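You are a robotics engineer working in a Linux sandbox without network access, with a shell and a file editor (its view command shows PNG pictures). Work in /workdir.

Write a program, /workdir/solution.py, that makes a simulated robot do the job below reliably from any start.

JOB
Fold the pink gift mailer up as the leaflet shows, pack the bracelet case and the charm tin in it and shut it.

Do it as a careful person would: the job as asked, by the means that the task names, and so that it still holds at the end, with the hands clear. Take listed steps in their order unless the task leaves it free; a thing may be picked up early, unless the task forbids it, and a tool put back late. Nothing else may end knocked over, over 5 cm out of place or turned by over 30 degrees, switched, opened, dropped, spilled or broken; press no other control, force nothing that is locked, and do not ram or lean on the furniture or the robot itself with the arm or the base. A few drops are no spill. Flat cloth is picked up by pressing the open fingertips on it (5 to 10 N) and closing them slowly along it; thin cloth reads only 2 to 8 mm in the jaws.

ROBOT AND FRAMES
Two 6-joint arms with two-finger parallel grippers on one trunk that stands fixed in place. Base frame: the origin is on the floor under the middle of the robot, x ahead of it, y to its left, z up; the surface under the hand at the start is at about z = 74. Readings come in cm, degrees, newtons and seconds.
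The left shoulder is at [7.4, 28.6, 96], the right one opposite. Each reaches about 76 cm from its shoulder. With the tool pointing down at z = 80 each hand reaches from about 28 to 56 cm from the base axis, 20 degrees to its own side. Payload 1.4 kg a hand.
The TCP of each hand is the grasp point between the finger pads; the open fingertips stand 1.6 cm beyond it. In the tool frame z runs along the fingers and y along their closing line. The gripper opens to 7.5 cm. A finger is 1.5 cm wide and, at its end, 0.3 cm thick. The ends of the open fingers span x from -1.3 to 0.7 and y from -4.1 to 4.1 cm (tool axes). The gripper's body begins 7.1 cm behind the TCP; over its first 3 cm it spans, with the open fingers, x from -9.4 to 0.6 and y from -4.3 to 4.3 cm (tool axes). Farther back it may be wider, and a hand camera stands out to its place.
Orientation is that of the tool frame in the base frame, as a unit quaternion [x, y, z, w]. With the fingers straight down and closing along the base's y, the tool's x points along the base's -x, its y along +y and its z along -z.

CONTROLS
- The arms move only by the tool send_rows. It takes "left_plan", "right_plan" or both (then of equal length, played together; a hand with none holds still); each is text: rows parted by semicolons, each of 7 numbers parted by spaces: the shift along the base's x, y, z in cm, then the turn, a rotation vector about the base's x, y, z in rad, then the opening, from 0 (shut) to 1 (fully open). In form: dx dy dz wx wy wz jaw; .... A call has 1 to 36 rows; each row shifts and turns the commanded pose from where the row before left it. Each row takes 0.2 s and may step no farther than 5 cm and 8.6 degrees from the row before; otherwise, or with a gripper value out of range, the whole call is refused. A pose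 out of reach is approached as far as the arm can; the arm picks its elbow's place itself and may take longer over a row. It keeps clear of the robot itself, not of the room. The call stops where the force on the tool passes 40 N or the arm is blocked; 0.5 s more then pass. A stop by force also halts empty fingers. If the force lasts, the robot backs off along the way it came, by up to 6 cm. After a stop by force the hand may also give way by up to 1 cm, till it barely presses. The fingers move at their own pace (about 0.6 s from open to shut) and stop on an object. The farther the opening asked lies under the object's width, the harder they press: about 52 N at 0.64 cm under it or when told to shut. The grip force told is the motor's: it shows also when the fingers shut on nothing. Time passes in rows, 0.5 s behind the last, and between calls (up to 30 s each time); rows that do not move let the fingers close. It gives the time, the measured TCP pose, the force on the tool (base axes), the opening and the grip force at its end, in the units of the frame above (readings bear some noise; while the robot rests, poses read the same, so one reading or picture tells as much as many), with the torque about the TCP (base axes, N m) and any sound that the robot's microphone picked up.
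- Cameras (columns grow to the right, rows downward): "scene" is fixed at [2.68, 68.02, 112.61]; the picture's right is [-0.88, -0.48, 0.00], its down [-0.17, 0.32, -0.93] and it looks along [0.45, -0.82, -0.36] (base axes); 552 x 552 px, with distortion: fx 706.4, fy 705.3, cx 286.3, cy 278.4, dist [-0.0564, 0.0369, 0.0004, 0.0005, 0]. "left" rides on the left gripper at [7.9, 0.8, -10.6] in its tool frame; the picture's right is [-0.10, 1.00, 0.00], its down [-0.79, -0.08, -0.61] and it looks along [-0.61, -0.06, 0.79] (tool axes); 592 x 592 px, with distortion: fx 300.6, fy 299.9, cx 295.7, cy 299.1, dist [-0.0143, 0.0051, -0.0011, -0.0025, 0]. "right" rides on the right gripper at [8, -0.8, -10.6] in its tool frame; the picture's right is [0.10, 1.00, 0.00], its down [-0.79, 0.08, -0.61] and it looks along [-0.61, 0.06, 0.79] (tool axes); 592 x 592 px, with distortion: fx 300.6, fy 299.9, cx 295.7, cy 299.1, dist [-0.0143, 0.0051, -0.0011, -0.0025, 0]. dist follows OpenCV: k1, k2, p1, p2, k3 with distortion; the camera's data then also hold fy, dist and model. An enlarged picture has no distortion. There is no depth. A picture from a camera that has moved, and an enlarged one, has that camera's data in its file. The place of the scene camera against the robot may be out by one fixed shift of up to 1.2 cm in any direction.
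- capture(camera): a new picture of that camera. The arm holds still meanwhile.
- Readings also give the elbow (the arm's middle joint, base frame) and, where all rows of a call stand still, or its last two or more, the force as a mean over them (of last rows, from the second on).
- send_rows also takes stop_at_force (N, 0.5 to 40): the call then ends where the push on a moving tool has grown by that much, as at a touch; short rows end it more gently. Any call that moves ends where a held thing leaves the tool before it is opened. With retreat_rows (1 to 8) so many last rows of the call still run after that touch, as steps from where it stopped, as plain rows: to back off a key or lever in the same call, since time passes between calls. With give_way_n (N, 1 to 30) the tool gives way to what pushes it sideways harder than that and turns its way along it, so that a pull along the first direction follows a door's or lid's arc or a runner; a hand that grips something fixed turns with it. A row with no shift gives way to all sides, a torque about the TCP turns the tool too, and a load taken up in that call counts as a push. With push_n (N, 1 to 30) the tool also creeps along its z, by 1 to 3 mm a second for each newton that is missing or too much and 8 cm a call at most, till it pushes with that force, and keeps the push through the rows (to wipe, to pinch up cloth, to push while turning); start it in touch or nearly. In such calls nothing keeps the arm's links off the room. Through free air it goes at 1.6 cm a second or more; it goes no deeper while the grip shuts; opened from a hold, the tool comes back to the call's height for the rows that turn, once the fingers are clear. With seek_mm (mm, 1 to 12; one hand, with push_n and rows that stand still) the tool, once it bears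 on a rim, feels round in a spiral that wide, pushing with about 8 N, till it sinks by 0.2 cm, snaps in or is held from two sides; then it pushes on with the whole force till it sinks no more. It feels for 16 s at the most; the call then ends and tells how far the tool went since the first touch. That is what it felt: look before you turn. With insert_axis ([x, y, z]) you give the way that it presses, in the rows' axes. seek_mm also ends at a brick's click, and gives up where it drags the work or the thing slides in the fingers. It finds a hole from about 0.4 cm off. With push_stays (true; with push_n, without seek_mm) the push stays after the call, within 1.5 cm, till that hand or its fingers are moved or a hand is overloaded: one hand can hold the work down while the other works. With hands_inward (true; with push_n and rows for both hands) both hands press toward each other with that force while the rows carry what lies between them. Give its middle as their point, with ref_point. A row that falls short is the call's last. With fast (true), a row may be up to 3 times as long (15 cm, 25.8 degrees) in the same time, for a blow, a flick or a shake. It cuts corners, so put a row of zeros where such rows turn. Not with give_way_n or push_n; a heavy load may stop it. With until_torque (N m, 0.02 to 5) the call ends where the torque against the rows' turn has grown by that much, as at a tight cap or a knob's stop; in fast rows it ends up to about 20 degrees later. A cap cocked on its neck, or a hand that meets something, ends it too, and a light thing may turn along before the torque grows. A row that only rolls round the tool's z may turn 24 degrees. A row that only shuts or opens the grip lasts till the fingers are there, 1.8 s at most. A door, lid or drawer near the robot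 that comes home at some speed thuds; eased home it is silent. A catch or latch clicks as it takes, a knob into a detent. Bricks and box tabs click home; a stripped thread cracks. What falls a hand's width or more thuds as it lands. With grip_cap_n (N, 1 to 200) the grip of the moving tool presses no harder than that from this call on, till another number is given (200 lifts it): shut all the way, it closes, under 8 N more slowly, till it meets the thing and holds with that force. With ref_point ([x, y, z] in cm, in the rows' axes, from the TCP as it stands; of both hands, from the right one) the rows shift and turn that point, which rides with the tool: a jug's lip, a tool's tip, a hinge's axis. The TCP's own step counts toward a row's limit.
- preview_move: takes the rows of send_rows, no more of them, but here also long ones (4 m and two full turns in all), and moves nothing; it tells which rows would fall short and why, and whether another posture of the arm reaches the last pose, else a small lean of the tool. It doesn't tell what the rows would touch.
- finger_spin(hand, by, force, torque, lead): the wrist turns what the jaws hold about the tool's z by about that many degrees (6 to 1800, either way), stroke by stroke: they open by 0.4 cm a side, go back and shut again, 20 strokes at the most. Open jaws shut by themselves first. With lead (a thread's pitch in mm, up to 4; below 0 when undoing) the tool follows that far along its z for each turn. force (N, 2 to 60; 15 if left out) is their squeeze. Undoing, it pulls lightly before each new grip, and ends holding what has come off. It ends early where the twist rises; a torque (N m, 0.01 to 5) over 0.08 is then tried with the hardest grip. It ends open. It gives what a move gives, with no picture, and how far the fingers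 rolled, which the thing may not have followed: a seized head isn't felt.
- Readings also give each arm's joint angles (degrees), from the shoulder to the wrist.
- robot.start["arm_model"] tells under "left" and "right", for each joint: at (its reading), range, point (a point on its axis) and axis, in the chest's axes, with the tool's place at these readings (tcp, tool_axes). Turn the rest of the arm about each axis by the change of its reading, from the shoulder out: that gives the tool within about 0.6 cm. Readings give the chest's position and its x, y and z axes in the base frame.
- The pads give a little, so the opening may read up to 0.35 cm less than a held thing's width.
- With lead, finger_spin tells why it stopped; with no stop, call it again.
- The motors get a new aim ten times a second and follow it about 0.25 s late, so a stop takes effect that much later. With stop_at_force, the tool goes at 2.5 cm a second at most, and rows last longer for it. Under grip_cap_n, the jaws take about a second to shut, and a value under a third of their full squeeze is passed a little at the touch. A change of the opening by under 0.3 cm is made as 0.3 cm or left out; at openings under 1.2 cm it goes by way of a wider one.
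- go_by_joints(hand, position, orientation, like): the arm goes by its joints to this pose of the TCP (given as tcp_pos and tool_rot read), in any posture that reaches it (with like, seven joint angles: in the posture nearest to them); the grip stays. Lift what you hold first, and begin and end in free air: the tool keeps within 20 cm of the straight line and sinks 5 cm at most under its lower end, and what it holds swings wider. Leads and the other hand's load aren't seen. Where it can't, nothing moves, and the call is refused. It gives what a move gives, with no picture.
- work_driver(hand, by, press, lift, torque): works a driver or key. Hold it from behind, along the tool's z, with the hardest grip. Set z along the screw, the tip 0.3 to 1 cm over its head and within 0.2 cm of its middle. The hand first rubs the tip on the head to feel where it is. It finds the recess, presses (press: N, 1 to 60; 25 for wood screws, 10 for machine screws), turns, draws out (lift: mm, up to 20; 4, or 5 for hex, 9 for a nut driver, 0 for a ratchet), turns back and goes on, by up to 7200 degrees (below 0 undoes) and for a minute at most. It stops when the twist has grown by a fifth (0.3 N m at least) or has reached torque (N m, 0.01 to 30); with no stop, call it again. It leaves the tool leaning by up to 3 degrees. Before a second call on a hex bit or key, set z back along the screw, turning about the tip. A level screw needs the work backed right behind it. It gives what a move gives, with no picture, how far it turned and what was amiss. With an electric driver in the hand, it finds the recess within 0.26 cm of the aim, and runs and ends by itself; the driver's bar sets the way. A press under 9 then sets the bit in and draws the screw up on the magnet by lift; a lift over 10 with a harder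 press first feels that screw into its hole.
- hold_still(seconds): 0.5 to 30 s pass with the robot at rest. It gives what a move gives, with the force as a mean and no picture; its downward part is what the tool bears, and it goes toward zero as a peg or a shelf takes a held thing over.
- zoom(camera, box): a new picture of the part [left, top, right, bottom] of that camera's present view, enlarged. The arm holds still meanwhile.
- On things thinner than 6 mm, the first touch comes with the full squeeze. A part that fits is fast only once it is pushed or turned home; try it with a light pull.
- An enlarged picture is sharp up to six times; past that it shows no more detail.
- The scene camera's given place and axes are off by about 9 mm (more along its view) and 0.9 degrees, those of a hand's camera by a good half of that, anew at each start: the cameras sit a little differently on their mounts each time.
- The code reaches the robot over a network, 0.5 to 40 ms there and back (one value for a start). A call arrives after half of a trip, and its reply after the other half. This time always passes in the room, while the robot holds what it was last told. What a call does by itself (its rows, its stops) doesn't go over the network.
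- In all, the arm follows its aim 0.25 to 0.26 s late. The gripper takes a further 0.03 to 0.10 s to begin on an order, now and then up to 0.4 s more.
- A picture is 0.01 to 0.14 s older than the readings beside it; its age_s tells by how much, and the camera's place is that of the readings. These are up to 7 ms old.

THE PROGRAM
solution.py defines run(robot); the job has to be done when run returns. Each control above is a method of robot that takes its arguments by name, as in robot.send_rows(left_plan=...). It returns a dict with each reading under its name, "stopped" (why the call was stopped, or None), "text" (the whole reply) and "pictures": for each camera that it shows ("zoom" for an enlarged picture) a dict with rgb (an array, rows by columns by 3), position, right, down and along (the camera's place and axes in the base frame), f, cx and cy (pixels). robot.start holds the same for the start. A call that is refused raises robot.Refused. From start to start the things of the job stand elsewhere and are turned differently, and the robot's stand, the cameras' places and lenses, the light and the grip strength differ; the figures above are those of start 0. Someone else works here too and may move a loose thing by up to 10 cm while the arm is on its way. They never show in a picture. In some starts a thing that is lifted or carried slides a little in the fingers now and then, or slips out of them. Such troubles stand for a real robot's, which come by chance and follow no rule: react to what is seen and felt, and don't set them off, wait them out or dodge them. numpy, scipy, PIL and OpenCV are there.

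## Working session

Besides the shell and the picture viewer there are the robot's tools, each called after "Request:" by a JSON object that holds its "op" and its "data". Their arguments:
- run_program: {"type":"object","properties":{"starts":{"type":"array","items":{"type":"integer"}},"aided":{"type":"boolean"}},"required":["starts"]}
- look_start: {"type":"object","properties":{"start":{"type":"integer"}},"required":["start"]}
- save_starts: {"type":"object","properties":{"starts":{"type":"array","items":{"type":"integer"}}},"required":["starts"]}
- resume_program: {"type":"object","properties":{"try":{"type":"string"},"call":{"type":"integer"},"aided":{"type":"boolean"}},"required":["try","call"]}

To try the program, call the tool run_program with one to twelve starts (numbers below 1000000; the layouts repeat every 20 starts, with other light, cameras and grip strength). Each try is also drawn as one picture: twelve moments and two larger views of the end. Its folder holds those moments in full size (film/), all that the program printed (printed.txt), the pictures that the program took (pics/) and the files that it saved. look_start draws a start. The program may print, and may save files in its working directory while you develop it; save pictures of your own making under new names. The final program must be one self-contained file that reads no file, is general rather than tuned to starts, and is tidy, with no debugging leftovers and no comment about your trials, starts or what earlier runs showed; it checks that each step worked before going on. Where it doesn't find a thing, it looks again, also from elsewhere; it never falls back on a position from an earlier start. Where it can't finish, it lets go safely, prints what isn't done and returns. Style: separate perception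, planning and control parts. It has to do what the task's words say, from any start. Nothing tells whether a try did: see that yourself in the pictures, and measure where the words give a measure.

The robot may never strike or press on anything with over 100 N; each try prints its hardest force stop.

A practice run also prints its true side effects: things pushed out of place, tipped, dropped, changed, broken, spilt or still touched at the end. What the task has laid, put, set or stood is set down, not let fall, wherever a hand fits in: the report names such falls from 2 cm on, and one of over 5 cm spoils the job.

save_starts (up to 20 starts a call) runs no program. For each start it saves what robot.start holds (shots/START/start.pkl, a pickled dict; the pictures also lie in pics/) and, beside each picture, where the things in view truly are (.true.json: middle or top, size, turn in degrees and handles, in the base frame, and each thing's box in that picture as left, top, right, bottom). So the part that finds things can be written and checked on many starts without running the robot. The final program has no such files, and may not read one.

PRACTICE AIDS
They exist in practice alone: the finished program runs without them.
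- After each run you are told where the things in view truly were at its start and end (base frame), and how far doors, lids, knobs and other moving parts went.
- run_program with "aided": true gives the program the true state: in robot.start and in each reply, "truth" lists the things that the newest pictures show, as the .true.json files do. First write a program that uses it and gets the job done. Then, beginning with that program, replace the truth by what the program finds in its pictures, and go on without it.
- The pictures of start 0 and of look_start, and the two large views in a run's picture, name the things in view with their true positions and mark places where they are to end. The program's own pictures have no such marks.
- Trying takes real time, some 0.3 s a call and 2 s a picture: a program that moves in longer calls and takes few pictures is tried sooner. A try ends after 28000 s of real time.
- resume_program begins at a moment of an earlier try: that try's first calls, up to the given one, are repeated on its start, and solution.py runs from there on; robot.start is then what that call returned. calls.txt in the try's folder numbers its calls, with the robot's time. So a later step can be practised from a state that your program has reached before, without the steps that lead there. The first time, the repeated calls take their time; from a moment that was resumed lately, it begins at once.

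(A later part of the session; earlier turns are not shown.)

```bash
cd /workdir; sed -n 1,270p src/e_planning.py
```

```text
# =============================================================================
# Planning
# =============================================================================

OWN = {"left": 1, "right": -1}
OTHER = {"left": "right", "right": "left"}
SETTING_TIME = 8.0
SIGHT = vec(1.7, 0, 16.7)       # the tool point in the middle of the camera's clear view


def tool_pose(point, heading, lean=0.0, toward=0.0, ref=TIP):
    """The tool with its point ref at a place, turned by heading and leaning toward a bearing."""
    rotation = turn(vec(-sin(toward), cos(toward), 0), lean) @ turn(EZ, heading) @ FINGERS_DOWN
    return frame(rotation, np.asarray(point, float) - rotation @ ref)


def fingertip(side, gap):
    """The tool point at the end of one finger."""
    return TIP + (0, side * (gap / 2 + 0.12), 0)


def on_table(point, heading, lean=0.0, toward=0.0, jaw=None, push=(0, 0, 0), ref=TIP):
    """A station in the base's axes, with its height from the table."""
    return Station(tool_pose(np.add(point, (0, 0, TABLE)), heading, lean, toward, ref), jaw, push, ref)


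def touches(station, points, margin=0.3):
    """Whether the hand at a station would meet any of these points."""
    x, y, z = carry(invert(station.pose), points).T
    depth, beside = TIP[2] - z + margin, np.abs(y) - station.jaw / 2
    fingers = ((depth > 0) & (x > -0.6 - 1.02 * depth - margin) & (x < 0.8 + margin)
               & (beside > -margin) & (beside < 0.35 + 0.35 * depth + margin) & (depth < 9))
    body = (depth >= 9) & (depth < 26) & (x > -9.7) & (x < np.where(depth > 10.6, 11.3, 1)) & (np.abs(y) < 4.8)
    return (fingers | body).any()


class Crease:
    """The place where a panel that lies on the table is worked: on its hinge, facing out by a bearing."""

    def __init__(self, x, y, bearing, width):
        self.origin, self.bearing, self.width = vec(x, y, 0), bearing, width
        self.out = vec(cos(bearing), sin(bearing), 0)

    def point(self, out, up):
        return self.origin + out * self.out + up * EZ


class Mover:
    """Ways of the hands about the mailer, and looks at it."""

    def __init__(self, robot):
        self.control = Control(robot)
        self.estimate = self.control.estimate
        self.parked = {}
        self.mount_known = set()
        self.sightings = {}
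        self.locked = False
        self.closed = False
        self.lost = False
        self.unsure = {}
        self.surveys = 0

    @property
    def pose(self):
        return self.estimate.mean[Estimate.POSE].copy()

    @property
    def room(self):
        return self.control.room

    def angle(self, hinge):
        return self.estimate.angles[hinge]

    def at(self, point, heading, lean=0.0, toward=0.0, jaw=None, push=(0, 0, 0), ref=TIP, mailer=None):
        """A station in the mailer's axes, with its height from the table."""
        x, y, yaw = self.pose if mailer is None else mailer
        base = frame(turn(EZ, yaw), (x, y, TABLE))
        return Station(base @ tool_pose(point, heading, lean, toward, ref), jaw, base[:3, :3] @ vec(*push), ref)

    def folded(self, panel, **angles):
        """A panel's pose in the mailer's axes, with some hinges at other angles."""
        return panel_frames(frame(None, EZ * CARD / 2), {**self.estimate.angles, **angles})[panel]

    def travel_height(self):
        """A height at which the fingertips clear the mailer as it stands."""
        frames = self.estimate.frames()
        return 3.0 + max(carry(frames[name], np.c_[panel.outline, np.zeros(len(panel.outline))])[:, 2].max()
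                         for name, panel in PANELS.items())

    def raised(self, hand, station, height):
        """A station lifted to a height, and leant if it is out of reach or too near the stands there."""
        point = vec(*station.point[:2], max(height, station.point[2]))
        axis = unit(np.cross(EZ, self.control.arms[hand].points[0] - point))
        rotations = [turn(axis, lean) @ station.pose[:3, :3] for lean in (0, 8, 16, 24, -8, -16)]
        return min((Station(frame(rotation, point - rotation @ station.ref), station.jaw, ref=station.ref) for rotation in rotations),
                   key=lambda leant: self.control.crowding(hand, leant))

    def rise(self, hand, height=None):
        now, height = self.control.station[hand], height or self.travel_height()
        if carry(now.pose, TIP)[2] < height - 0.5:
            self.control.move(hand, self.raised(hand, now, height), exact=False)

    def come_over(self, hand, station, height=None):
        height = height or self.travel_height()
        self.rise(hand, height)
        self.control.swing(**{hand: self.raised(hand, station, height)})

    def park(self, *hands):
        """Takes hands out to their own sides."""
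        away = [hand for hand in hands if self.control.station[hand] is not self.parked.get(hand)]
        for hand in away:
            self.rise(hand, self.travel_height() + 3)
        if away:
            self.control.swing(**{hand: on_table((29, OWN[hand] * 38, 18), -OWN[hand] * 20) for hand in away})
        self.parked.update({hand: self.control.station[hand] for hand in away})

    def hold_down(self, hand, x, y, heading, lean, toward, force=20):
        def press(height, push=0):
            return self.at((x, y, height), heading, lean, toward, 0, (0, 0, -push))

        self.come_over(hand, press(2))
        self.control.move(hand, press(1.2))
        self.control.bear_down(hand, press(CARD, force))

    def let_go(self, hand, jaw=4):
        self.control.grip(hand, jaw, rows=3)
        self.rise(hand)

    def back_off(self):
        """Hand by hand, lets go of the card, draws back along the fingers and lifts them clear."""
        control = self.control
        for hand in HANDS:
            now = control.station[hand]
            with suppress(Trouble):
                if carry(now.pose, TIP)[2] < self.travel_height() - 0.5:
                    free = Station(now.pose, JAW * (control.opening(hand) > 0.12), ref=now.ref)
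                    control.move(hand, free, rest=4, exact=False, grip_cap_n=200)
                    control.move(hand, free.shifted(-4 * now.pose[:3, 2]), step=1.5, exact=False)
            with suppress(Trouble):
                self.rise(hand)

    # ---- looking

    @contextmanager
    def checked(self, hand, y, changed=None, side=1):
        """Frames a piece of work: backs off if it goes wrong, and in any case looks at what came of it."""
        try:
            yield
        except Trouble as trouble:
            print(f"Backing off: {trouble}.")
            self.back_off()
        self.look(hand, y, changed, side)

    def within_reach(self, hand, view):
        """A view, moved toward the middle of the hand's range for as far as it must be."""
        way = vec(36, OWN[hand] * 10, view.point[2] + 3) - view.point
        for share in np.linspace(0, 1, 9):
            moved = self.raised(hand, view.shifted(share * way), 0)
            if self.control.crowding(hand, moved) < 0.5:
                break
        return moved

    def standing(self, *hinges):
        """Where to look for those of some folded creases that may have been brushed."""
        return {hinge: (self.angle(hinge) - 32, min(self.angle(hinge) + 10, 102)) for hinge in hinges
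                if self.angle(hinge) > 45 and not (self.locked and hinge in TRAY)}

    def picture_from(self, hand, station):
        self.control.swing(**{hand: station})
        if hand not in self.mount_known and self.estimate.see_fingertips(self.control.picture(hand, (170, 190, 430, 450))):
            self.mount_known.add(hand)
        return self.control.picture(hand)

    def look(self, hand, y, changed=None, side=1, alone=True):
        """Looks down on the mailer at y from two sides and brings the estimate up to date."""
        s = OWN[hand]
        self.unsure.update(changed or {})
        if alone:
            self.rise(hand)
            self.park(OTHER[hand])
        for back in (0, 9):
            views = [self.at((0, y, 3 + back / 2), -s * 90, 14 + back, s * 90, JAW, ref=SIGHT),
                     self.at((2.5 * side - 1.5, y, 3 + back / 2), -s * 15, 10 + back, s * 150, JAW, ref=SIGHT)]
            self.rise(hand)
            pictures = [self.picture_from(hand, self.within_reach(hand, view)) for view in views]
            self.estimate.loosen(1.0, 3.0)
            for hinge in HINGES:
                free = self.angle(hinge) > 3 and not (self.locked and hinge in TRAY)
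                self.estimate.slacken(hinge, 1.5 if free else 0.2)
            self.closed = self.angle("lid") > 70 and self.estimate.shows_shut(pictures)
            if self.closed or self.estimate.track(pictures, self.unsure):
                self.unsure, self.lost = {}, False
                return pictures
        raise Trouble("the mailer is not where it was seen")

    def pictures_of_table(self):
        """Pictures of the whole table, from somewhat other places each time."""
        pictures, (dx, swerve) = [], ((0, 0), (-2, -25), (2, 25))[self.surveys % 3]
        self.surveys += 1
        for hand in HANDS:
            self.park(*HANDS)
            s = OWN[hand]
            for x, y, heading in ((40, 10, -20), (28, 6, -35), (38, 24, -90), (36, 52, -75)):
                views = [self.raised(hand, on_table((x + k * dx, s * y, 18), s * (heading + k * swerve), jaw=JAW), self.travel_height())
                         for k in (1, 0)]
                pictures.append(self.picture_from(hand, min(views, key=lambda view: self.control.crowding(hand, view))))
        self.park(*HANDS)
        return sorted(pictures, key=lambda picture: -(picture.contrast.colour > 0).sum())

    def note_things(self, pictures, things):
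        """Keeps the best sighting of each thing; returns the things that were seen."""
        seen = []
        for thing in things:
            fit, place, yaw = max((thing.find(*view) for view in self.estimate.views(pictures)), key=lambda f: f[0])
            if fit > 0.78:
                self.sightings[thing] = (place, yaw)
                seen.append(thing)
        return seen

    def survey(self):
        """Finds the blank, the free part of the table and the things to pack."""
        pictures = self.pictures_of_table()
        if not self.estimate.fit_pose(pictures):
            raise Trouble("the flat mailer is not to be seen")
        things = [(self.sightings[thing][0], thing.radius) for thing in self.note_things(pictures, THINGS)]
        self.control.room = Room(self.estimate.views(pictures), surface_points(self.estimate.frames(), 1.0), things)
        self.lost = False

    def find_mailer(self):
        """Looks all over the table for the mailer, and at every crease that may have given way."""
        pictures = self.pictures_of_table()
        for hinge, angle in self.estimate.angles.items():
            if angle > 3 and not (self.locked and hinge in TRAY):
                self.unsure.setdefault(hinge, (max(angle - 30, 0), angle + 14))
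        self.estimate.loosen(10, 15)
        self.estimate.track(pictures, self.unsure)
        self.look("left", 0)
        self.look("right", -16)

    def calibrate(self):
        """Learns each arm's errors from close pictures of the blank, in postures like those of the work."""
        x = min(38, self.room.stands[np.abs(self.room.y) < 22].min() - 13)
        self.estimate.loosen(1.0, 3.0)
        for hand in ("right", "left"):
            self.park(OTHER[hand])
            s = OWN[hand]
            for dx, y, z, heading, lean, toward in ((3, 16, 8, 0, 40, 90), (6, 12, 6, 10, 10, 170), (0, 2, 8, -95, 25, 90),
                                                    (7, 8, 6, -80, 5, 150), (-8, 8, 6, -85, 0, 0), (0, 8, 8, -60, 15, -90)):
                station = on_table((x + dx, s * y + self.pose[1] - 5, z), s * heading, lean, s * toward, JAW)
                if not self.control.crowding(hand, station):
                    self.estimate.fit_pose([self.picture_from(hand, station)])


class Folder(Mover):
    """The folds."""

    def lift_edge(self, hand, crease, heading):
        """Bends a flat panel up: one fingertip pins its parent while the other pad carries its edge."""
        control, width, span, force = self.control, crease.width, JAW - 0.85, max(26 - 2 * self.control.overloads, 22)
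        inner = -np.sign(vec(-sin(heading), cos(heading), 0) @ crease.out)

        def pinch(roll, gap, press, jaw, height=0.0):
            return self.at(crease.point(width - span, CARD + height), heading, roll, crease.bearing + 180,
                           jaw, (0, 0, -press), fingertip(inner, gap))

        def squeeze(roll, jaw, lift):
            above = roll + 4 * (control.opening(hand) < JAW - 0.5)
            path = [(above, control.station[hand].jaw)] * 2 + [(above, JAW)] * 2 + [(roll, JAW)] * 2 + [(roll, jaw)] * 4
            return control.press_along(hand, [pinch(r, span - 0.2, force, opening) for r, opening in path], lift, chunk=10)
```

```bash
cd /workdir; sed -n 270,540p src/e_planning.py
```

```text
            return control.press_along(hand, [pinch(r, span - 0.2, force, opening) for r, opening in path], lift, chunk=10)

        def edge(angle):
            return vec(held - width * (1 - cos(angle)) + 0.15 * sin(angle), width * sin(angle) - 0.15 * cos(angle) - 0.15)

        self.come_over(hand, pinch(2, JAW, 0, JAW))
        control.move(hand, pinch(2, JAW, 0, JAW, 1.4), grip_cap_n=13)
        lift = control.bear_down(hand, pinch(2, JAW, force, JAW), 0.8)
        for roll in np.arange(2, -4.5, -1.2):
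            lift = squeeze(roll, span - 1.1, lift)
            if control.opening(hand) > span - 0.9:
                break
        for deeper in (1.8, 1.1):
            caught, roll = control.opening(hand), roll - deeper
            lift = squeeze(roll, width - 1, lift)
            if control.opening(hand) < caught + 0.15:
                break
        gap = held = control.opening(hand)
        offset, slant = edge(0) @ vec(sin(2.6), cos(2.6)), roll + 2.6
        for angles in np.arange(4, 37, 4).reshape(3, 3):
            if control.opening(hand) < max(gap, width) - 0.6:
                break
            stations = []
            for angle in angles:
                gap = np.sqrt(edge(angle) @ edge(angle) - offset ** 2)
                roll = slant + np.degrees(np.arctan2(*edge(angle)[::-1]) - np.arctan2(offset, gap))
                stations.append(pinch(roll, gap, force, width - 1))
            lift = control.press_along(hand, stations, lift)
        else:
            control.wait(SETTING_TIME / 2)
        control.move(hand, pinch(roll, JAW, 8, JAW, lift / 2), pinch(min(roll, 12), JAW, 5, JAW),
                     pinch(np.clip(roll, 0, 10), JAW, 0, JAW, 3), step=0.8)

    def fold_over(self, hand, crease, heading, lean, toward, start, end, push):
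        """Carries a lifted panel over, well past upright, and lets the crease set."""
        control, width = self.control, crease.width

        def finger(out, up, push=(0, 0)):
            return self.at(crease.point(out, up), heading, lean, toward, 0, push[0] * crease.out + push[1] * EZ)

        def on_edge(angle):
            return finger(width * cos(angle) + 0.45, low + max(width * sin(angle) - 0.95, 0), (angle / 30 - push, 2))

        def on_face(angle, force=0):
            radius = width - np.interp(angle, (100, 150), (0.9, 1.5))
            return finger(radius * cos(angle), CARD / 2 + radius * sin(angle), (-force * sin(angle), force * cos(angle)))

        low = 0.5
        if start < 25:
            self.come_over(hand, finger(-2.5, 3))
            control.move(hand, finger(-2.5, 2), grip_cap_n=200)
            low = control.feel_down(hand, finger(-2.5, CARD), 0.9) + 0.05
            control.move(hand, finger(-2.5, 4.5), finger(width + 1.5, 4.5))
        else:
            self.come_over(hand, finger(width + 1.5, 3))
        control.move(hand, finger(width + 1.5, 2), grip_cap_n=200)
        control.move(hand, finger(width + 1.4, low), finger(width * cos(start) + 0.5, low),
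                     *[on_edge(a) for a in np.arange(start, 66, 10)], step=0.6)
        control.move(hand, *[on_face(a, 3 + max(110 - a, 0) / 15) for a in [*range(80, end, 10), end]], step=1.5)
        control.settle(hand, on_face(end, 3))
        control.wait(SETTING_TIME)
        control.move(hand, *[on_face(a) for a in range(end - 10, int(0.6 * end) - 10, -10)], finger(3.5, width - 0.9), step=1.5)

    def grip_side(self, hand, side, y):
        """Takes a standing side wall by its top edge and keeps it nearly upright."""
        def grip(angle, jaw):
            station = self.at((side * (SIDE_X + 3.0 / np.tan(np.radians(angle))), y, 4.0), -OWN[hand] * 90, 35,
                              OWN[hand] * 90, jaw)
            tilt = small_frame(0.0, self.estimate.floor[:3, 1] * side * 4, station.point)
            return Station(tilt @ station.pose, jaw)

        angle = self.estimate.angles[SIDES[side] + " side"]
        self.come_over(hand, grip(angle, 4))
        self.control.move(hand, grip(angle, 4), step=2, grip_cap_n=30)
        self.control.move(hand, grip(86, 0), rest=5)

    def sweep_ear(self, hand, side, end, start, stop):
        """Sweeps an ear in, well past square, and lets the crease set."""
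        control = self.control
        hinge = vec(side * (SIDE_X + 0.15), end * EAR_Y, 2.5)

        def finger(angle, force=0.0, clear=0.7):
            along, normal = vec(-side * sin(angle), end * cos(angle), 0), vec(side * cos(angle), end * sin(angle), 0)
            radius = np.interp(angle, (90, 140), (4.8, 3.9))
            return self.at(hinge + radius * along + clear * normal, -end * 90, 38, end * 90, 0, -force * normal)

        self.come_over(hand, finger(start, clear=2.6))
        control.move(hand, finger(start, clear=2.6))
        control.move(hand, *[finger(a, a / 70) for a in [*np.arange(start, stop, 15), stop]], step=1.0)
        control.settle(hand, finger(stop, stop / 70))
        control.wait(SETTING_TIME)
        control.move(hand, *[finger(a) for a in (120, 100, 80, 60)], step=1.5)

    def astride_front(self, z, jaw, push=0):
        """The left hand's fingers on either side of the front wall."""
        return self.at((0, 7.3, z), 0, jaw=jaw, push=(0, 0, -push))

    def roll_front(self):
        """Stands the front wall up and rolls its inner wall down over the ears; ends with both between the left fingers."""
        control = self.control

        def side_grip(x, z, jaw, push=0):
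            return self.at((-x, -1.8, z), 90, 30, -90, jaw, (0, 0, -push))

        def finger(y, z, gap=0.0, which=-1):
            return self.at((0, y, z), 0, 48, 90, gap, ref=fingertip(which, gap))

        def on_inner(roll, inner, radius, lean):
            """One fingertip presses the inner wall while the other backs the front wall."""
            panel = self.folded("inner", front=90, roll=roll, inner=inner)
            point = carry(panel, (0, INNER_Y + radius, -0.3))
            gap = np.clip((7.95 - point[1]) / cos(lean) + 0.6, 3 if roll + inner < 140 else 0, JAW)
            return self.at(point, 0, lean, 90, gap, 18 / (radius + 0.6) * panel[:3, 2], fingertip(-1, gap))

        flat = self.angle("front") < 25
        self.come_over("left", finger(21.5, 9))
        self.come_over("right", side_grip(9.3, 8, 4))
        control.move("right", side_grip(9.3, 1.6, 4), step=2, grip_cap_n=40)
        control.move("right", side_grip(SIDE_X, 1.3, 0), rest=5)
        control.move("right", side_grip(SIDE_X, 1.3, 0, 18))
        if flat:
            control.move("left", finger(21.5, 2), grip_cap_n=60)
            control.move("left", finger(20.5, 0.5), finger(18.8, 0.5), finger(18.0, 1.6), step=0.6)
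            control.move("left", finger(15.4, 5.4), finger(12, 8.4), finger(8.6, 9.6, 3), step=0.8)
            for stage in ((12, 18, 3.2, 48), (28, 26, 3.2, 46), (40, 36, 3.1, 42)):
                control.move("left", on_inner(*stage), step=0.5)
        else:
            control.move("left", finger(20, 9, JAW, 1), finger(16, 2.4, JAW, 1), grip_cap_n=60)
            control.move("left", finger(8.2, 2.6, JAW, 1), step=0.8)
        for stage in ((48, 44, 2.8, 38), (54, 56, 2.9, 32), (62, 68, 3.4, 26), (68, 78, 3.8, 16), (70, 92, 3.7, 7), (70, 102, 3.7, 3)):
            control.move("left", on_inner(*stage), step=0.5)
        control.move("left", self.astride_front(2.3, 1.4), rest=3, grip_cap_n=12)
        control.move("left", self.astride_front(1.8, 0.2), rest=6, step=0.6, grip_cap_n=20)
        control.move("right", side_grip(SIDE_X, 1.3, 3), rest=3)
        control.move("right", side_grip(SIDE_X, 9, 3))

    def press_tabs(self, clicks):
        """Presses the rolled wall home from the top, and works the inner wall to and fro till its tabs have clicked."""
        control = self.control

        def on_top(z, push=0):
            return self.at((-5.5, 7.9, z), -45, 45, -105, 0, (0, -0.2 * push, -push))

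        control.swing(right=on_top(11).shifted(-6 * EY))
        control.move("right", on_top(8))
        control.move("right", on_top(6.5), step=0.5)
        for push, squeeze in ((14, 10), (21, 10), (27, 10), (27, 16), (29, 8), (29, 10), (30, 16), (30, 8), (30, 12)):
            control.move("right", on_top(6.2, push), step=0.5, rest=1)
            control.move("left", self.astride_front(2.0, 1.3), rest=4, grip_cap_n=60)
            if control.clicks > clicks and push > 25:
                break
            control.move("left", self.astride_front(2.0, 0.2), rest=6, grip_cap_n=squeeze)
            control.move("left", self.astride_front(1.6, 0.2, 15), rest=2)
        while control.clicks > clicks and control.force("right")[2] < 27 and push < 42:
            push += 3
            control.move("right", on_top(6.2, push), step=0.5, rest=2)
        control.move("right", on_top(6.5), on_top(9), on_top(11).shifted(-8 * EY))

    def pinch_front(self):
        """The left hand holds the tray down by its front wall."""
        self.come_over("left", self.astride_front(8, 4))
        self.control.move("left", self.astride_front(3.8, 4), step=2, grip_cap_n=20)
        self.control.grip("left", 0)
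        self.control.move("left", self.astride_front(3.8, 0, 5))

    def lid_point(self, panel, y, back, lid, flap=0.0, out=0.0):
        """A point on the middle line of a panel behind the floor, so far off its outer face (mailer axes)."""
        return carry(self.folded(panel, back=back, lid=lid, flap=flap), (0, y, -out))

    def lid_lies(self):
        """Whether the lid's end is too near the table for a finger to pass under it."""
        return self.lid_point("lid", FLAP_Y, self.angle("back"), self.angle("lid"))[2] < 2.1

    def lift_lid(self):
        """Lifts the lid by its flap till it stays off the table."""
        control, flap = self.control, self.estimate.angles["flap"]

        def grip(back, jaw, depth=2.3):
            lid = min(back / 2, 8)
            lean = max(90 - flap - back - lid, -16)
            return self.at(self.lid_point("flap", FLAP_END + depth, back, lid, 90 - lean - back - lid), 0, lean, -90, jaw)

        self.come_over("right", grip(0, 3, -2))
        control.move("right", grip(0, 3, -2), grip(0, 3), step=1.5, grip_cap_n=30)
        control.grip("right", 0)
        control.move("right", *[grip(back, 0) for back in range(6, 43, 6)], step=1.5, exact=False)
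        control.wait(4)
        control.move("right", *[grip(back, 0) for back in (36, 30, 24, 18)], step=1.5, exact=False)
        control.grip("right", 3, rows=3)
        control.move("right", grip(18, 3, -3))

    def behind_lid(self, back, lid, radius, lean=48):
        """The right fingertips on the lid's outer face, so far from its hinge."""
        return self.at(self.lid_point("lid", LID_Y - radius, back, lid, out=0.45), 0, lean, -90, 0)

    def raise_back(self):
        """Takes the lid from below and pushes the back wall upright."""
        control, angles, lean = self.control, self.estimate.angles, 48
        along, under = vec(0, sin(lean), -cos(lean)), vec(0, -cos(lean), -sin(lean))

        def finger(point):
            return self.at(np.maximum(point, (0, -99, 1.3)), 0, lean, -90, 0)

        def under_end(rise):
            end = self.lid_point("lid", FLAP_Y, angles["back"] + 0.6 * rise, angles["lid"] + 0.4 * rise)
            return end + 2 * along + 0.65 * under

        rises = np.arange(0, 76 - angles["back"] - angles["lid"], 6)
        if len(rises):
            start = under_end(0) + (0, -0.5, -0.7)
            self.come_over("right", finger(start - 7 * EY))
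            control.move("right", finger(start - 7 * EY + 2 * EZ), step=2)
            control.move("right", finger(start - 4 * EY), step=0.8)
            control.settle("right", finger(start - 4 * EY), tries=1, within=0.3)
            control.move("right", control.station["right"].shifted(4 * self.estimate.floor[:3, 1]), step=1)
            control.move("right", *[finger(under_end(rise)) for rise in rises], finger((0, -14, 14)), step=1.5)
        else:
            self.come_over("right", finger((0, -17, 12)), TABLE + 14)
        for point in ((0, -11.4, 10), (0, -10, 5), (0, -8.2, 5)):
            control.move("right", finger(point), step=1.5)
        control.settle("right", finger((0, -8.2, 5)), tries=1)

    def close_lid(self):
        """With the back wall up: brings the lid over, tucks its flap in behind the front wall and presses it shut."""
        control = self.control

        def on_lid(angle, radius, lean=48, gap=0.0, force=None):
            force = 22 / radius if force is None else force
            return self.at(self.lid_point("lid", LID_Y - radius, 90, angle, out=0.2), 0, lean, -90, gap,
                           force * vec(0, cos(angle), -sin(angle)), fingertip(1, gap))

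        def astride(angle, force):
            """One finger presses the lid while the other backs the back wall."""
            return on_lid(angle, np.interp(angle, (60, 75, 90), (6.5, 7.0, 7.3)), np.interp(angle, (60, 90), (38, 12)), JAW, force)

        def backstop(z, lean, gap):
            return self.at((0, 7.7, z), 0, lean, 90, gap, ref=fingertip(1, gap))

        def tip(y, z, push=0):
            return self.at((0, y, z), 0, 55, 90, 0, (0, -push, 0))

        def on_flap(angle):
            return tip(*self.lid_point("flap", FLAP_Y - 3.8, 90, 58, angle, out=0.35)[1:], max(angle - 65, 0) / 14)

        control.move("right", self.behind_lid(78, 0, 0.0), self.behind_lid(80, 3, 6), on_lid(5, 7.5), on_lid(15, 7.5), step=1)
        control.move("left", backstop(3.8, 0, 1.2), rest=2)
        control.move("left", backstop(4.2, 0, 3), backstop(5.2, 15, 3), backstop(5.3, 55, 3), backstop(5.3, 55, 1.8), step=1)
        control.move("right", *[on_lid(angle, 7.5) for angle in (25, 35, 42, 52)], step=0.8)
        control.move("right", on_lid(54, 7.3, 24), on_lid(54, 7, 24, JAW), step=0.8, rest=3)
        control.move("right", on_lid(60, 6.5, 38, JAW), step=0.8)
        control.settle("right", on_lid(60, 6.5, 38, JAW))
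        control.move("left", tip(12.5, 6.5), tip(14, 11), tip(12, 14.5), on_flap(35), step=2)
        control.move("left", *[on_flap(angle) for angle in (50, 60, 70, 80, 90, 100, 112)], step=0.8)
        control.move_both(step=0.8, left=[tip(5.5, 8.4, 3), tip(5.7, 7.3, 3), tip(6.3, 7.2, 3)],
                          right=[astride(angle, 5) for angle in (66, 72, 77)])
        control.move("left", tip(12, 8.5), step=1.5)
        for angle in (80, 84):
            control.move("right", astride(angle, 8), step=0.6)
        control.wait(4)
        control.move("right", astride(80, 0), step=0.6)
        control.move("right", astride(80, 0).shifted((0, -1.5, 0)), astride(80, 0).shifted((0, -5, 8)), step=1.5)

    def press_lid(self):
        """Presses a lid that stands ajar down at its front."""
        def on_lid(z, push=0):
            return self.at((0, 3.5, z), 0, 10, 90, 0, (0, 0, -push))

        self.come_over("left", on_lid(12))
        self.control.move("left", on_lid(WALL + 0.2, 5), step=0.8)
        self.control.wait(SETTING_TIME / 2)
```

```bash
cd /workdir; cat src/f_packing.py
```

```text
CARRY_HEIGHT = 8.8


class Packer(Folder):
    """Sliding things and the mailer about on the table, and packing."""

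    def in_mailer(self, points, mailer=None):
        """Places on the table in the mailer's axes."""
        x, y, yaw = self.pose if mailer is None else mailer
        return (np.asarray(points) - (x, y)) @ turn(EZ, yaw)[:2, :2]

    def shoulder_bearing(self, hand, place):
        dx, dy = self.control.arms[hand].points[0][:2] - place
        return np.degrees(np.arctan2(dy, dx))

    def obstacles(self, besides=None):
        """Points on all that a hand has to keep clear of while it handles one thing."""
        card = surface_points(self.estimate.frames(), 0.5)
        others = [np.c_[thing.corners(*seen), np.full(len(thing.outline), TABLE + thing.height)]
                  for thing, seen in self.sightings.items() if thing is not besides]
        return np.vstack([card[card[:, 2] > TABLE + 0.8], *others])

    def first_possible(self, hand, choices, obstacles, least=0.0):
        """The first of (choice, stations) whose stations are all within reach and clear, else the one that lacks least."""
        best = None
        for choice, stations in choices:
            if not any(touches(station, obstacles) for station in stations):
                lack = max(self.control.crowding(hand, station) for station in stations)
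                if lack == 0:
                    return choice
                if lack < least:
                    best, least = choice, lack
        return best

    def base_height(self, place):
        """The height of what a thing lies on."""
        card = surface_points(self.estimate.frames(), 0.5)
        return CARD * (np.linalg.norm(card - (*place, TABLE), axis=1).min() < 1.0)

    def find_thing(self, thing):
        """Looks at a thing from close by; where it has gone, looks about for it."""
        hand = thing.hand
        self.park(OTHER[hand])
        self.rise(hand)
        for _ in range(3):
            if thing in self.sightings:
                place = self.sightings[thing][0]
                bearing = self.shoulder_bearing(hand, place)
                for swerve in (0, -OWN[hand] * 50):
                    views = [on_table((*place, 1), bearing + 180 + swerve, lean, bearing, JAW, ref=SIGHT) for lean in range(0, 60, 8)]
                    view = self.first_possible(hand, [(view, [view]) for view in views], self.obstacles(thing))
                    pictures = [self.picture_from(hand, view)] if view else []
                    self.room.see_table(self.estimate.views(pictures))
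                    if view and self.note_things(pictures, [thing]):
                        if np.linalg.norm(self.sightings[thing][0] - place) < 4:
                            return self.sightings[thing]
                        break
                else:
                    del self.sightings[thing]
            else:
                self.note_things(self.pictures_of_table(), [thing])
        raise Trouble(f"the {thing.name} is not to be seen")

    def slide_thing(self, thing, goal):
        """Draws a thing over the table with a fingertip on its top."""
        hand, (place, _) = thing.hand, self.sightings[thing]
        bearing, top = self.shoulder_bearing(hand, place), thing.height + self.base_height(place)
        ahead = 0.3 * thing.width / 2 * unit(goal - place)

        def press(spot, height, grip, push=(0, 0, 0)):
            return on_table((*spot + ahead, top + height), *grip, 0, push)

        grips = [(bearing + 180, lean, bearing) for lean in (0, 10, 20, 30)]
        grips += [(bearing + OWN[hand] * 90, lean, bearing) for lean in (0, 20, 38, 46, 54)]
        grips += [(-OWN[hand] * heading, lean, 0) for lean in (0, 12, 24, 36) for heading in (90, 45)]
        grip = self.first_possible(hand, [(grip, [press(spot, height, grip) for spot in (place, goal) for height in (-1, 5)])
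                                          for grip in grips], self.obstacles(thing), 2.0)
        if grip is None:
            raise Trouble(f"the {thing.name} is out of reach")
        self.come_over(hand, press(place, 5, grip), max(self.travel_height(), TABLE + 7))
        self.control.move(hand, press(place, 1.5, grip), grip_cap_n=200)
        lift = self.control.bear_down(hand, press(place, 0, grip, (0, 0, -12)), 0.9)
        shares = np.linspace(0, 1, 2 + int(np.linalg.norm(goal - place) / 2))[1:]
        drag = (*4 * unit(goal - place), -12)
        self.control.press_along(hand, [press(place + share * (goal - place), 0, grip, drag) for share in shares], lift, chunk=2)
        self.control.move(hand, press(goal, 0.8, grip), press(goal, 5, grip), step=1)
        self.sightings[thing] = (goal, self.sightings[thing][1])

    def in_the_way(self, thing, place, goal):
        """Whether a thing would meet the mailer on its way to a pose, or the hands that work at its ends there."""
        card = surface_points(panel_frames(np.eye(4), self.estimate.angles), 1.0)[:, :2]
        swept = min(np.linalg.norm(card - self.in_mailer(place, self.pose + share * (goal - self.pose)), axis=1).min()
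                    - (2.5 if share > 0.5 else 5 * share) for share in np.linspace(0.1, 1, 10))
        u, v = self.in_mailer(place, goal)
        return swept < thing.radius or (abs(u) < 5 + thing.radius and -37 - thing.radius < v < 24 + thing.radius)

    def clear_way(self, goal):
        for thing in THINGS:
            for _ in range(3):
                if thing not in self.sightings or not self.in_the_way(thing, self.sightings[thing][0], goal):
                    break
                place = spot = self.find_thing(thing)[0]
                outward = vec(0, np.sign(place[1] - goal[1] + 6))
                while self.in_the_way(thing, spot, goal):
                    spot = spot + outward
                if spot is not place:
                    self.slide_thing(thing, spot + 2 * outward)
                    self.find_thing(thing)

    def slide_mailer(self, goal):
        """Draws the mailer over the table with a fingertip near a corner of its floor and one near a corner of its lid."""
        start, control, force = self.pose, self.control, 12
        corners = {"left": ((6.8, 5.8), (-6.8, 5.8), (5, 3.5), (-5, 3.5), (4, 1), (-4, 1), (0, 0)),
                   "right": ((-6.5, -25.8), (6.5, -25.8), (-4, -24), (4, -24), (0, -19))}

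        def press(hand, share, height, grip, push=0):
            (spot, heading, lean), s = grip, OWN[hand]
            point, here, there = (self.at((*spot, 0), 0, mailer=start + part * (goal - start)).point[:2] for part in (share, 0, 1))
            drag = 0.45 * unit(there - here) * min(4 * share, np.linalg.norm(there - here), 1)
            return on_table((*point, CARD + height), -s * heading, lean, s * (180 - heading), 0, push * vec(*drag, -1))

        grips, lifts, walls = {}, {}, self.obstacles()
        slip = min(2 / (np.linalg.norm(goal[:2] - start[:2]) + 0.1), 0.5)
        for hand in HANDS:
            choices = [(spot, heading, lean) for spot in corners[hand] for lean in (16, 8, 24) for heading in (70, 90, 50, 110)]
            grips[hand] = self.first_possible(hand, (
                (grip, [press(hand, share, height, grip, push) for share in (0, 1) for height, push in ((0, force), (7, 0))])
                for grip in choices if not any(touches(press(hand, share, 0, grip), walls, margin=1.0) for share in (0, slip))),
                walls[:0], 1.5)
            if grips[hand] is None:
                raise Trouble("the mailer is out of reach")
        self.park("right")
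        for hand, grip in grips.items():
            self.come_over(hand, press(hand, 0, 4, grip), max(self.travel_height(), TABLE + 5))
            control.move(hand, press(hand, 0, 1.6, grip))
            control.settle(hand, press(hand, 0, 1.6, grip), tries=1)
            lifts[hand] = control.bear_down(hand, press(hand, 0, 0, grip, force), 1.0)
        count = 3 + int(max(np.abs(goal - start) / (2, 2, 5)))
        for share in np.linspace(0, 1, count)[1:]:
            control.move_both(step=0.6, **{hand: [press(hand, share, lifts[hand], grip, force)] for hand, grip in grips.items()})
            for hand in HANDS:
                lifts[hand] += np.clip((control.force(hand)[2] - force) / 35, -0.3, 0.4)
        control.move_both(step=1, **{hand: [press(hand, 1, height, grip) for height in (1, 4)] for hand, grip in grips.items()})
        self.estimate.place(goal, 1.5, 5)

    def holds(self, thing):
        return abs(self.control.opening(thing.hand) - thing.width + 0.15) < 0.6

    def packed(self, thing):
        """Whether a thing lies within the tray, clear of where the wings and the flap go."""
        if thing not in self.sightings:
            return False
        u, v = self.in_mailer(thing.corners(*self.sightings[thing])).T
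        return np.abs(u).max() < 7.3 and np.abs(v + 0.2).max() < 5.8

    def room_for(self, thing):
        """The best place for a thing in the tray (mailer axes)."""
        if thing is CASE or not self.packed(CASE):
            return vec(2.8, -0.2) if thing is CASE else vec(-3.7, -0.2)
        case = self.in_mailer(CASE.corners(*self.sightings[CASE])).astype(np.float32)
        spots = [(u, v) for u in np.arange(-4.2, 4.3, 0.6) for v in np.arange(-2.6, 2.3, 0.6)]
        return vec(*max(spots, key=lambda s: min(-cv2.pointPolygonTest(case, s, True), 3.8) - 0.05 * np.hypot(*s)))

    def plan_carry(self, thing):
        """Heading of the pick, lean, and heading of the put; None if the thing cannot be taken where it lies."""
        hand, (place, yaw), spot = thing.hand, self.sightings[thing], self.room_for(thing)
        facing = self.shoulder_bearing(hand, place) + 180
        if thing is CASE:
            picks, puts, leans = (facing + wrap(yaw - facing, 180), facing + wrap(yaw - facing, 180) + 180), (90,), (22, 28, 14, 5)
        else:
            picks, puts, leans = facing + vec(0, -30, 30, -60, 60, -90), (0, -90, -45, 45), (12, 22, 0)
        low = 0.6 + self.base_height(place)
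        return self.first_possible(hand, (
            ((pick, lean, put), [on_table((*place, z), pick, lean, pick + 180, JAW) for z in (low, 3.5, 6.5, 9)]
             + [self.at((*spot, z), put, lean, put + 180, thing.width + 0.8) for z in (0.9, 9)])
            for lean in leans for pick in picks for put in puts), self.obstacles(thing))

    def take(self, thing, heading, lean):
        """Grips a thing low by its sides; says whether that worked."""
        hand, control, (place, yaw) = thing.hand, self.control, self.sightings[thing]
        self.come_over(hand, on_table((*place, 9), heading, lean, heading + 180, JAW), max(self.travel_height(), TABLE + 9))
        control.move(hand, on_table((*place, 5.5), heading, lean, heading + 180, JAW), grip_cap_n=200)
        if self.note_things([control.picture(hand)], [thing]):
            if np.linalg.norm(self.sightings[thing][0] - place) > 1.5:
                return False
            heading += wrap(self.sightings[thing][1] - yaw, 180) * (thing is CASE)
            place = self.sightings[thing][0]
        low = on_table((*place, 0.4 + 0.01 * lean + self.base_height(place)), heading, lean, heading + 180, JAW)
        control.move(hand, low.shifted(2.5 * EZ))
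        control.settle(hand, low.shifted(2.5 * EZ), tries=1, within=0.3)
        control.move(hand, control.station[hand].shifted(-2.5 * EZ), step=1)
        if carry(control.pose(hand), TIP)[2] < low.point[2] + 0.9:
            control.settle(hand, low)
            control.grip(hand, 0)
        if not self.holds(thing):
            self.let_go(hand, JAW)
        return self.holds(thing)

    def carry_in(self, thing, heading, lean):
        """Sets the thing in the hand down in the tray; goes no farther with it once it has slipped out."""
        hand, control, spot = thing.hand, self.control, self.room_for(thing)

        def over(z):
            return self.at((*spot, z), heading, lean, heading + 180, 0)

        control.move(hand, control.station[hand].shifted((TABLE + CARRY_HEIGHT - control.station[hand].point[2]) * EZ), step=2)
        if self.holds(thing):
            control.swing(**{hand: over(CARRY_HEIGHT)})
        if self.holds(thing):
            control.settle(hand, over(CARRY_HEIGHT))
            control.move(hand, control.station[hand].shifted((2.5 - CARRY_HEIGHT) * EZ), step=2)
        if self.holds(thing):
            control.move(hand, over(0.75 + 0.01 * lean), step=0.6)
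            control.settle(hand, over(0.75 + 0.01 * lean))
            self.sightings[thing] = (over(0).point[:2], self.pose[2] + heading)
        control.grip(hand, thing.width + 0.8, rows=4)
        self.rise(hand)

    def pack(self, thing):
        """Carries a thing into the tray, or first draws it to where it can be taken."""
        hand, control = thing.hand, self.control
        place, _ = self.find_thing(thing)
        if self.packed(thing):
            return
        plan = self.plan_carry(thing)
        if plan is None:
            handy = vec(max(36, self.room.edge + 8), OWN[hand] * np.clip(abs(place[1]), 38, 44))
            self.slide_thing(thing, place + np.clip(handy - place, -16, 16))
            return
        pick, lean, put = plan
        if not self.take(thing, pick, lean):
            return
        taken_at = control.station[hand]
        with self.checked(hand, 0):
            try:
                self.carry_in(thing, put, lean)
            except Trouble:
                if self.holds(thing):
                    self.come_over(hand, taken_at, TABLE + CARRY_HEIGHT)
                    control.move(hand, taken_at, step=1.5)
                raise
        self.find_thing(thing)
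```

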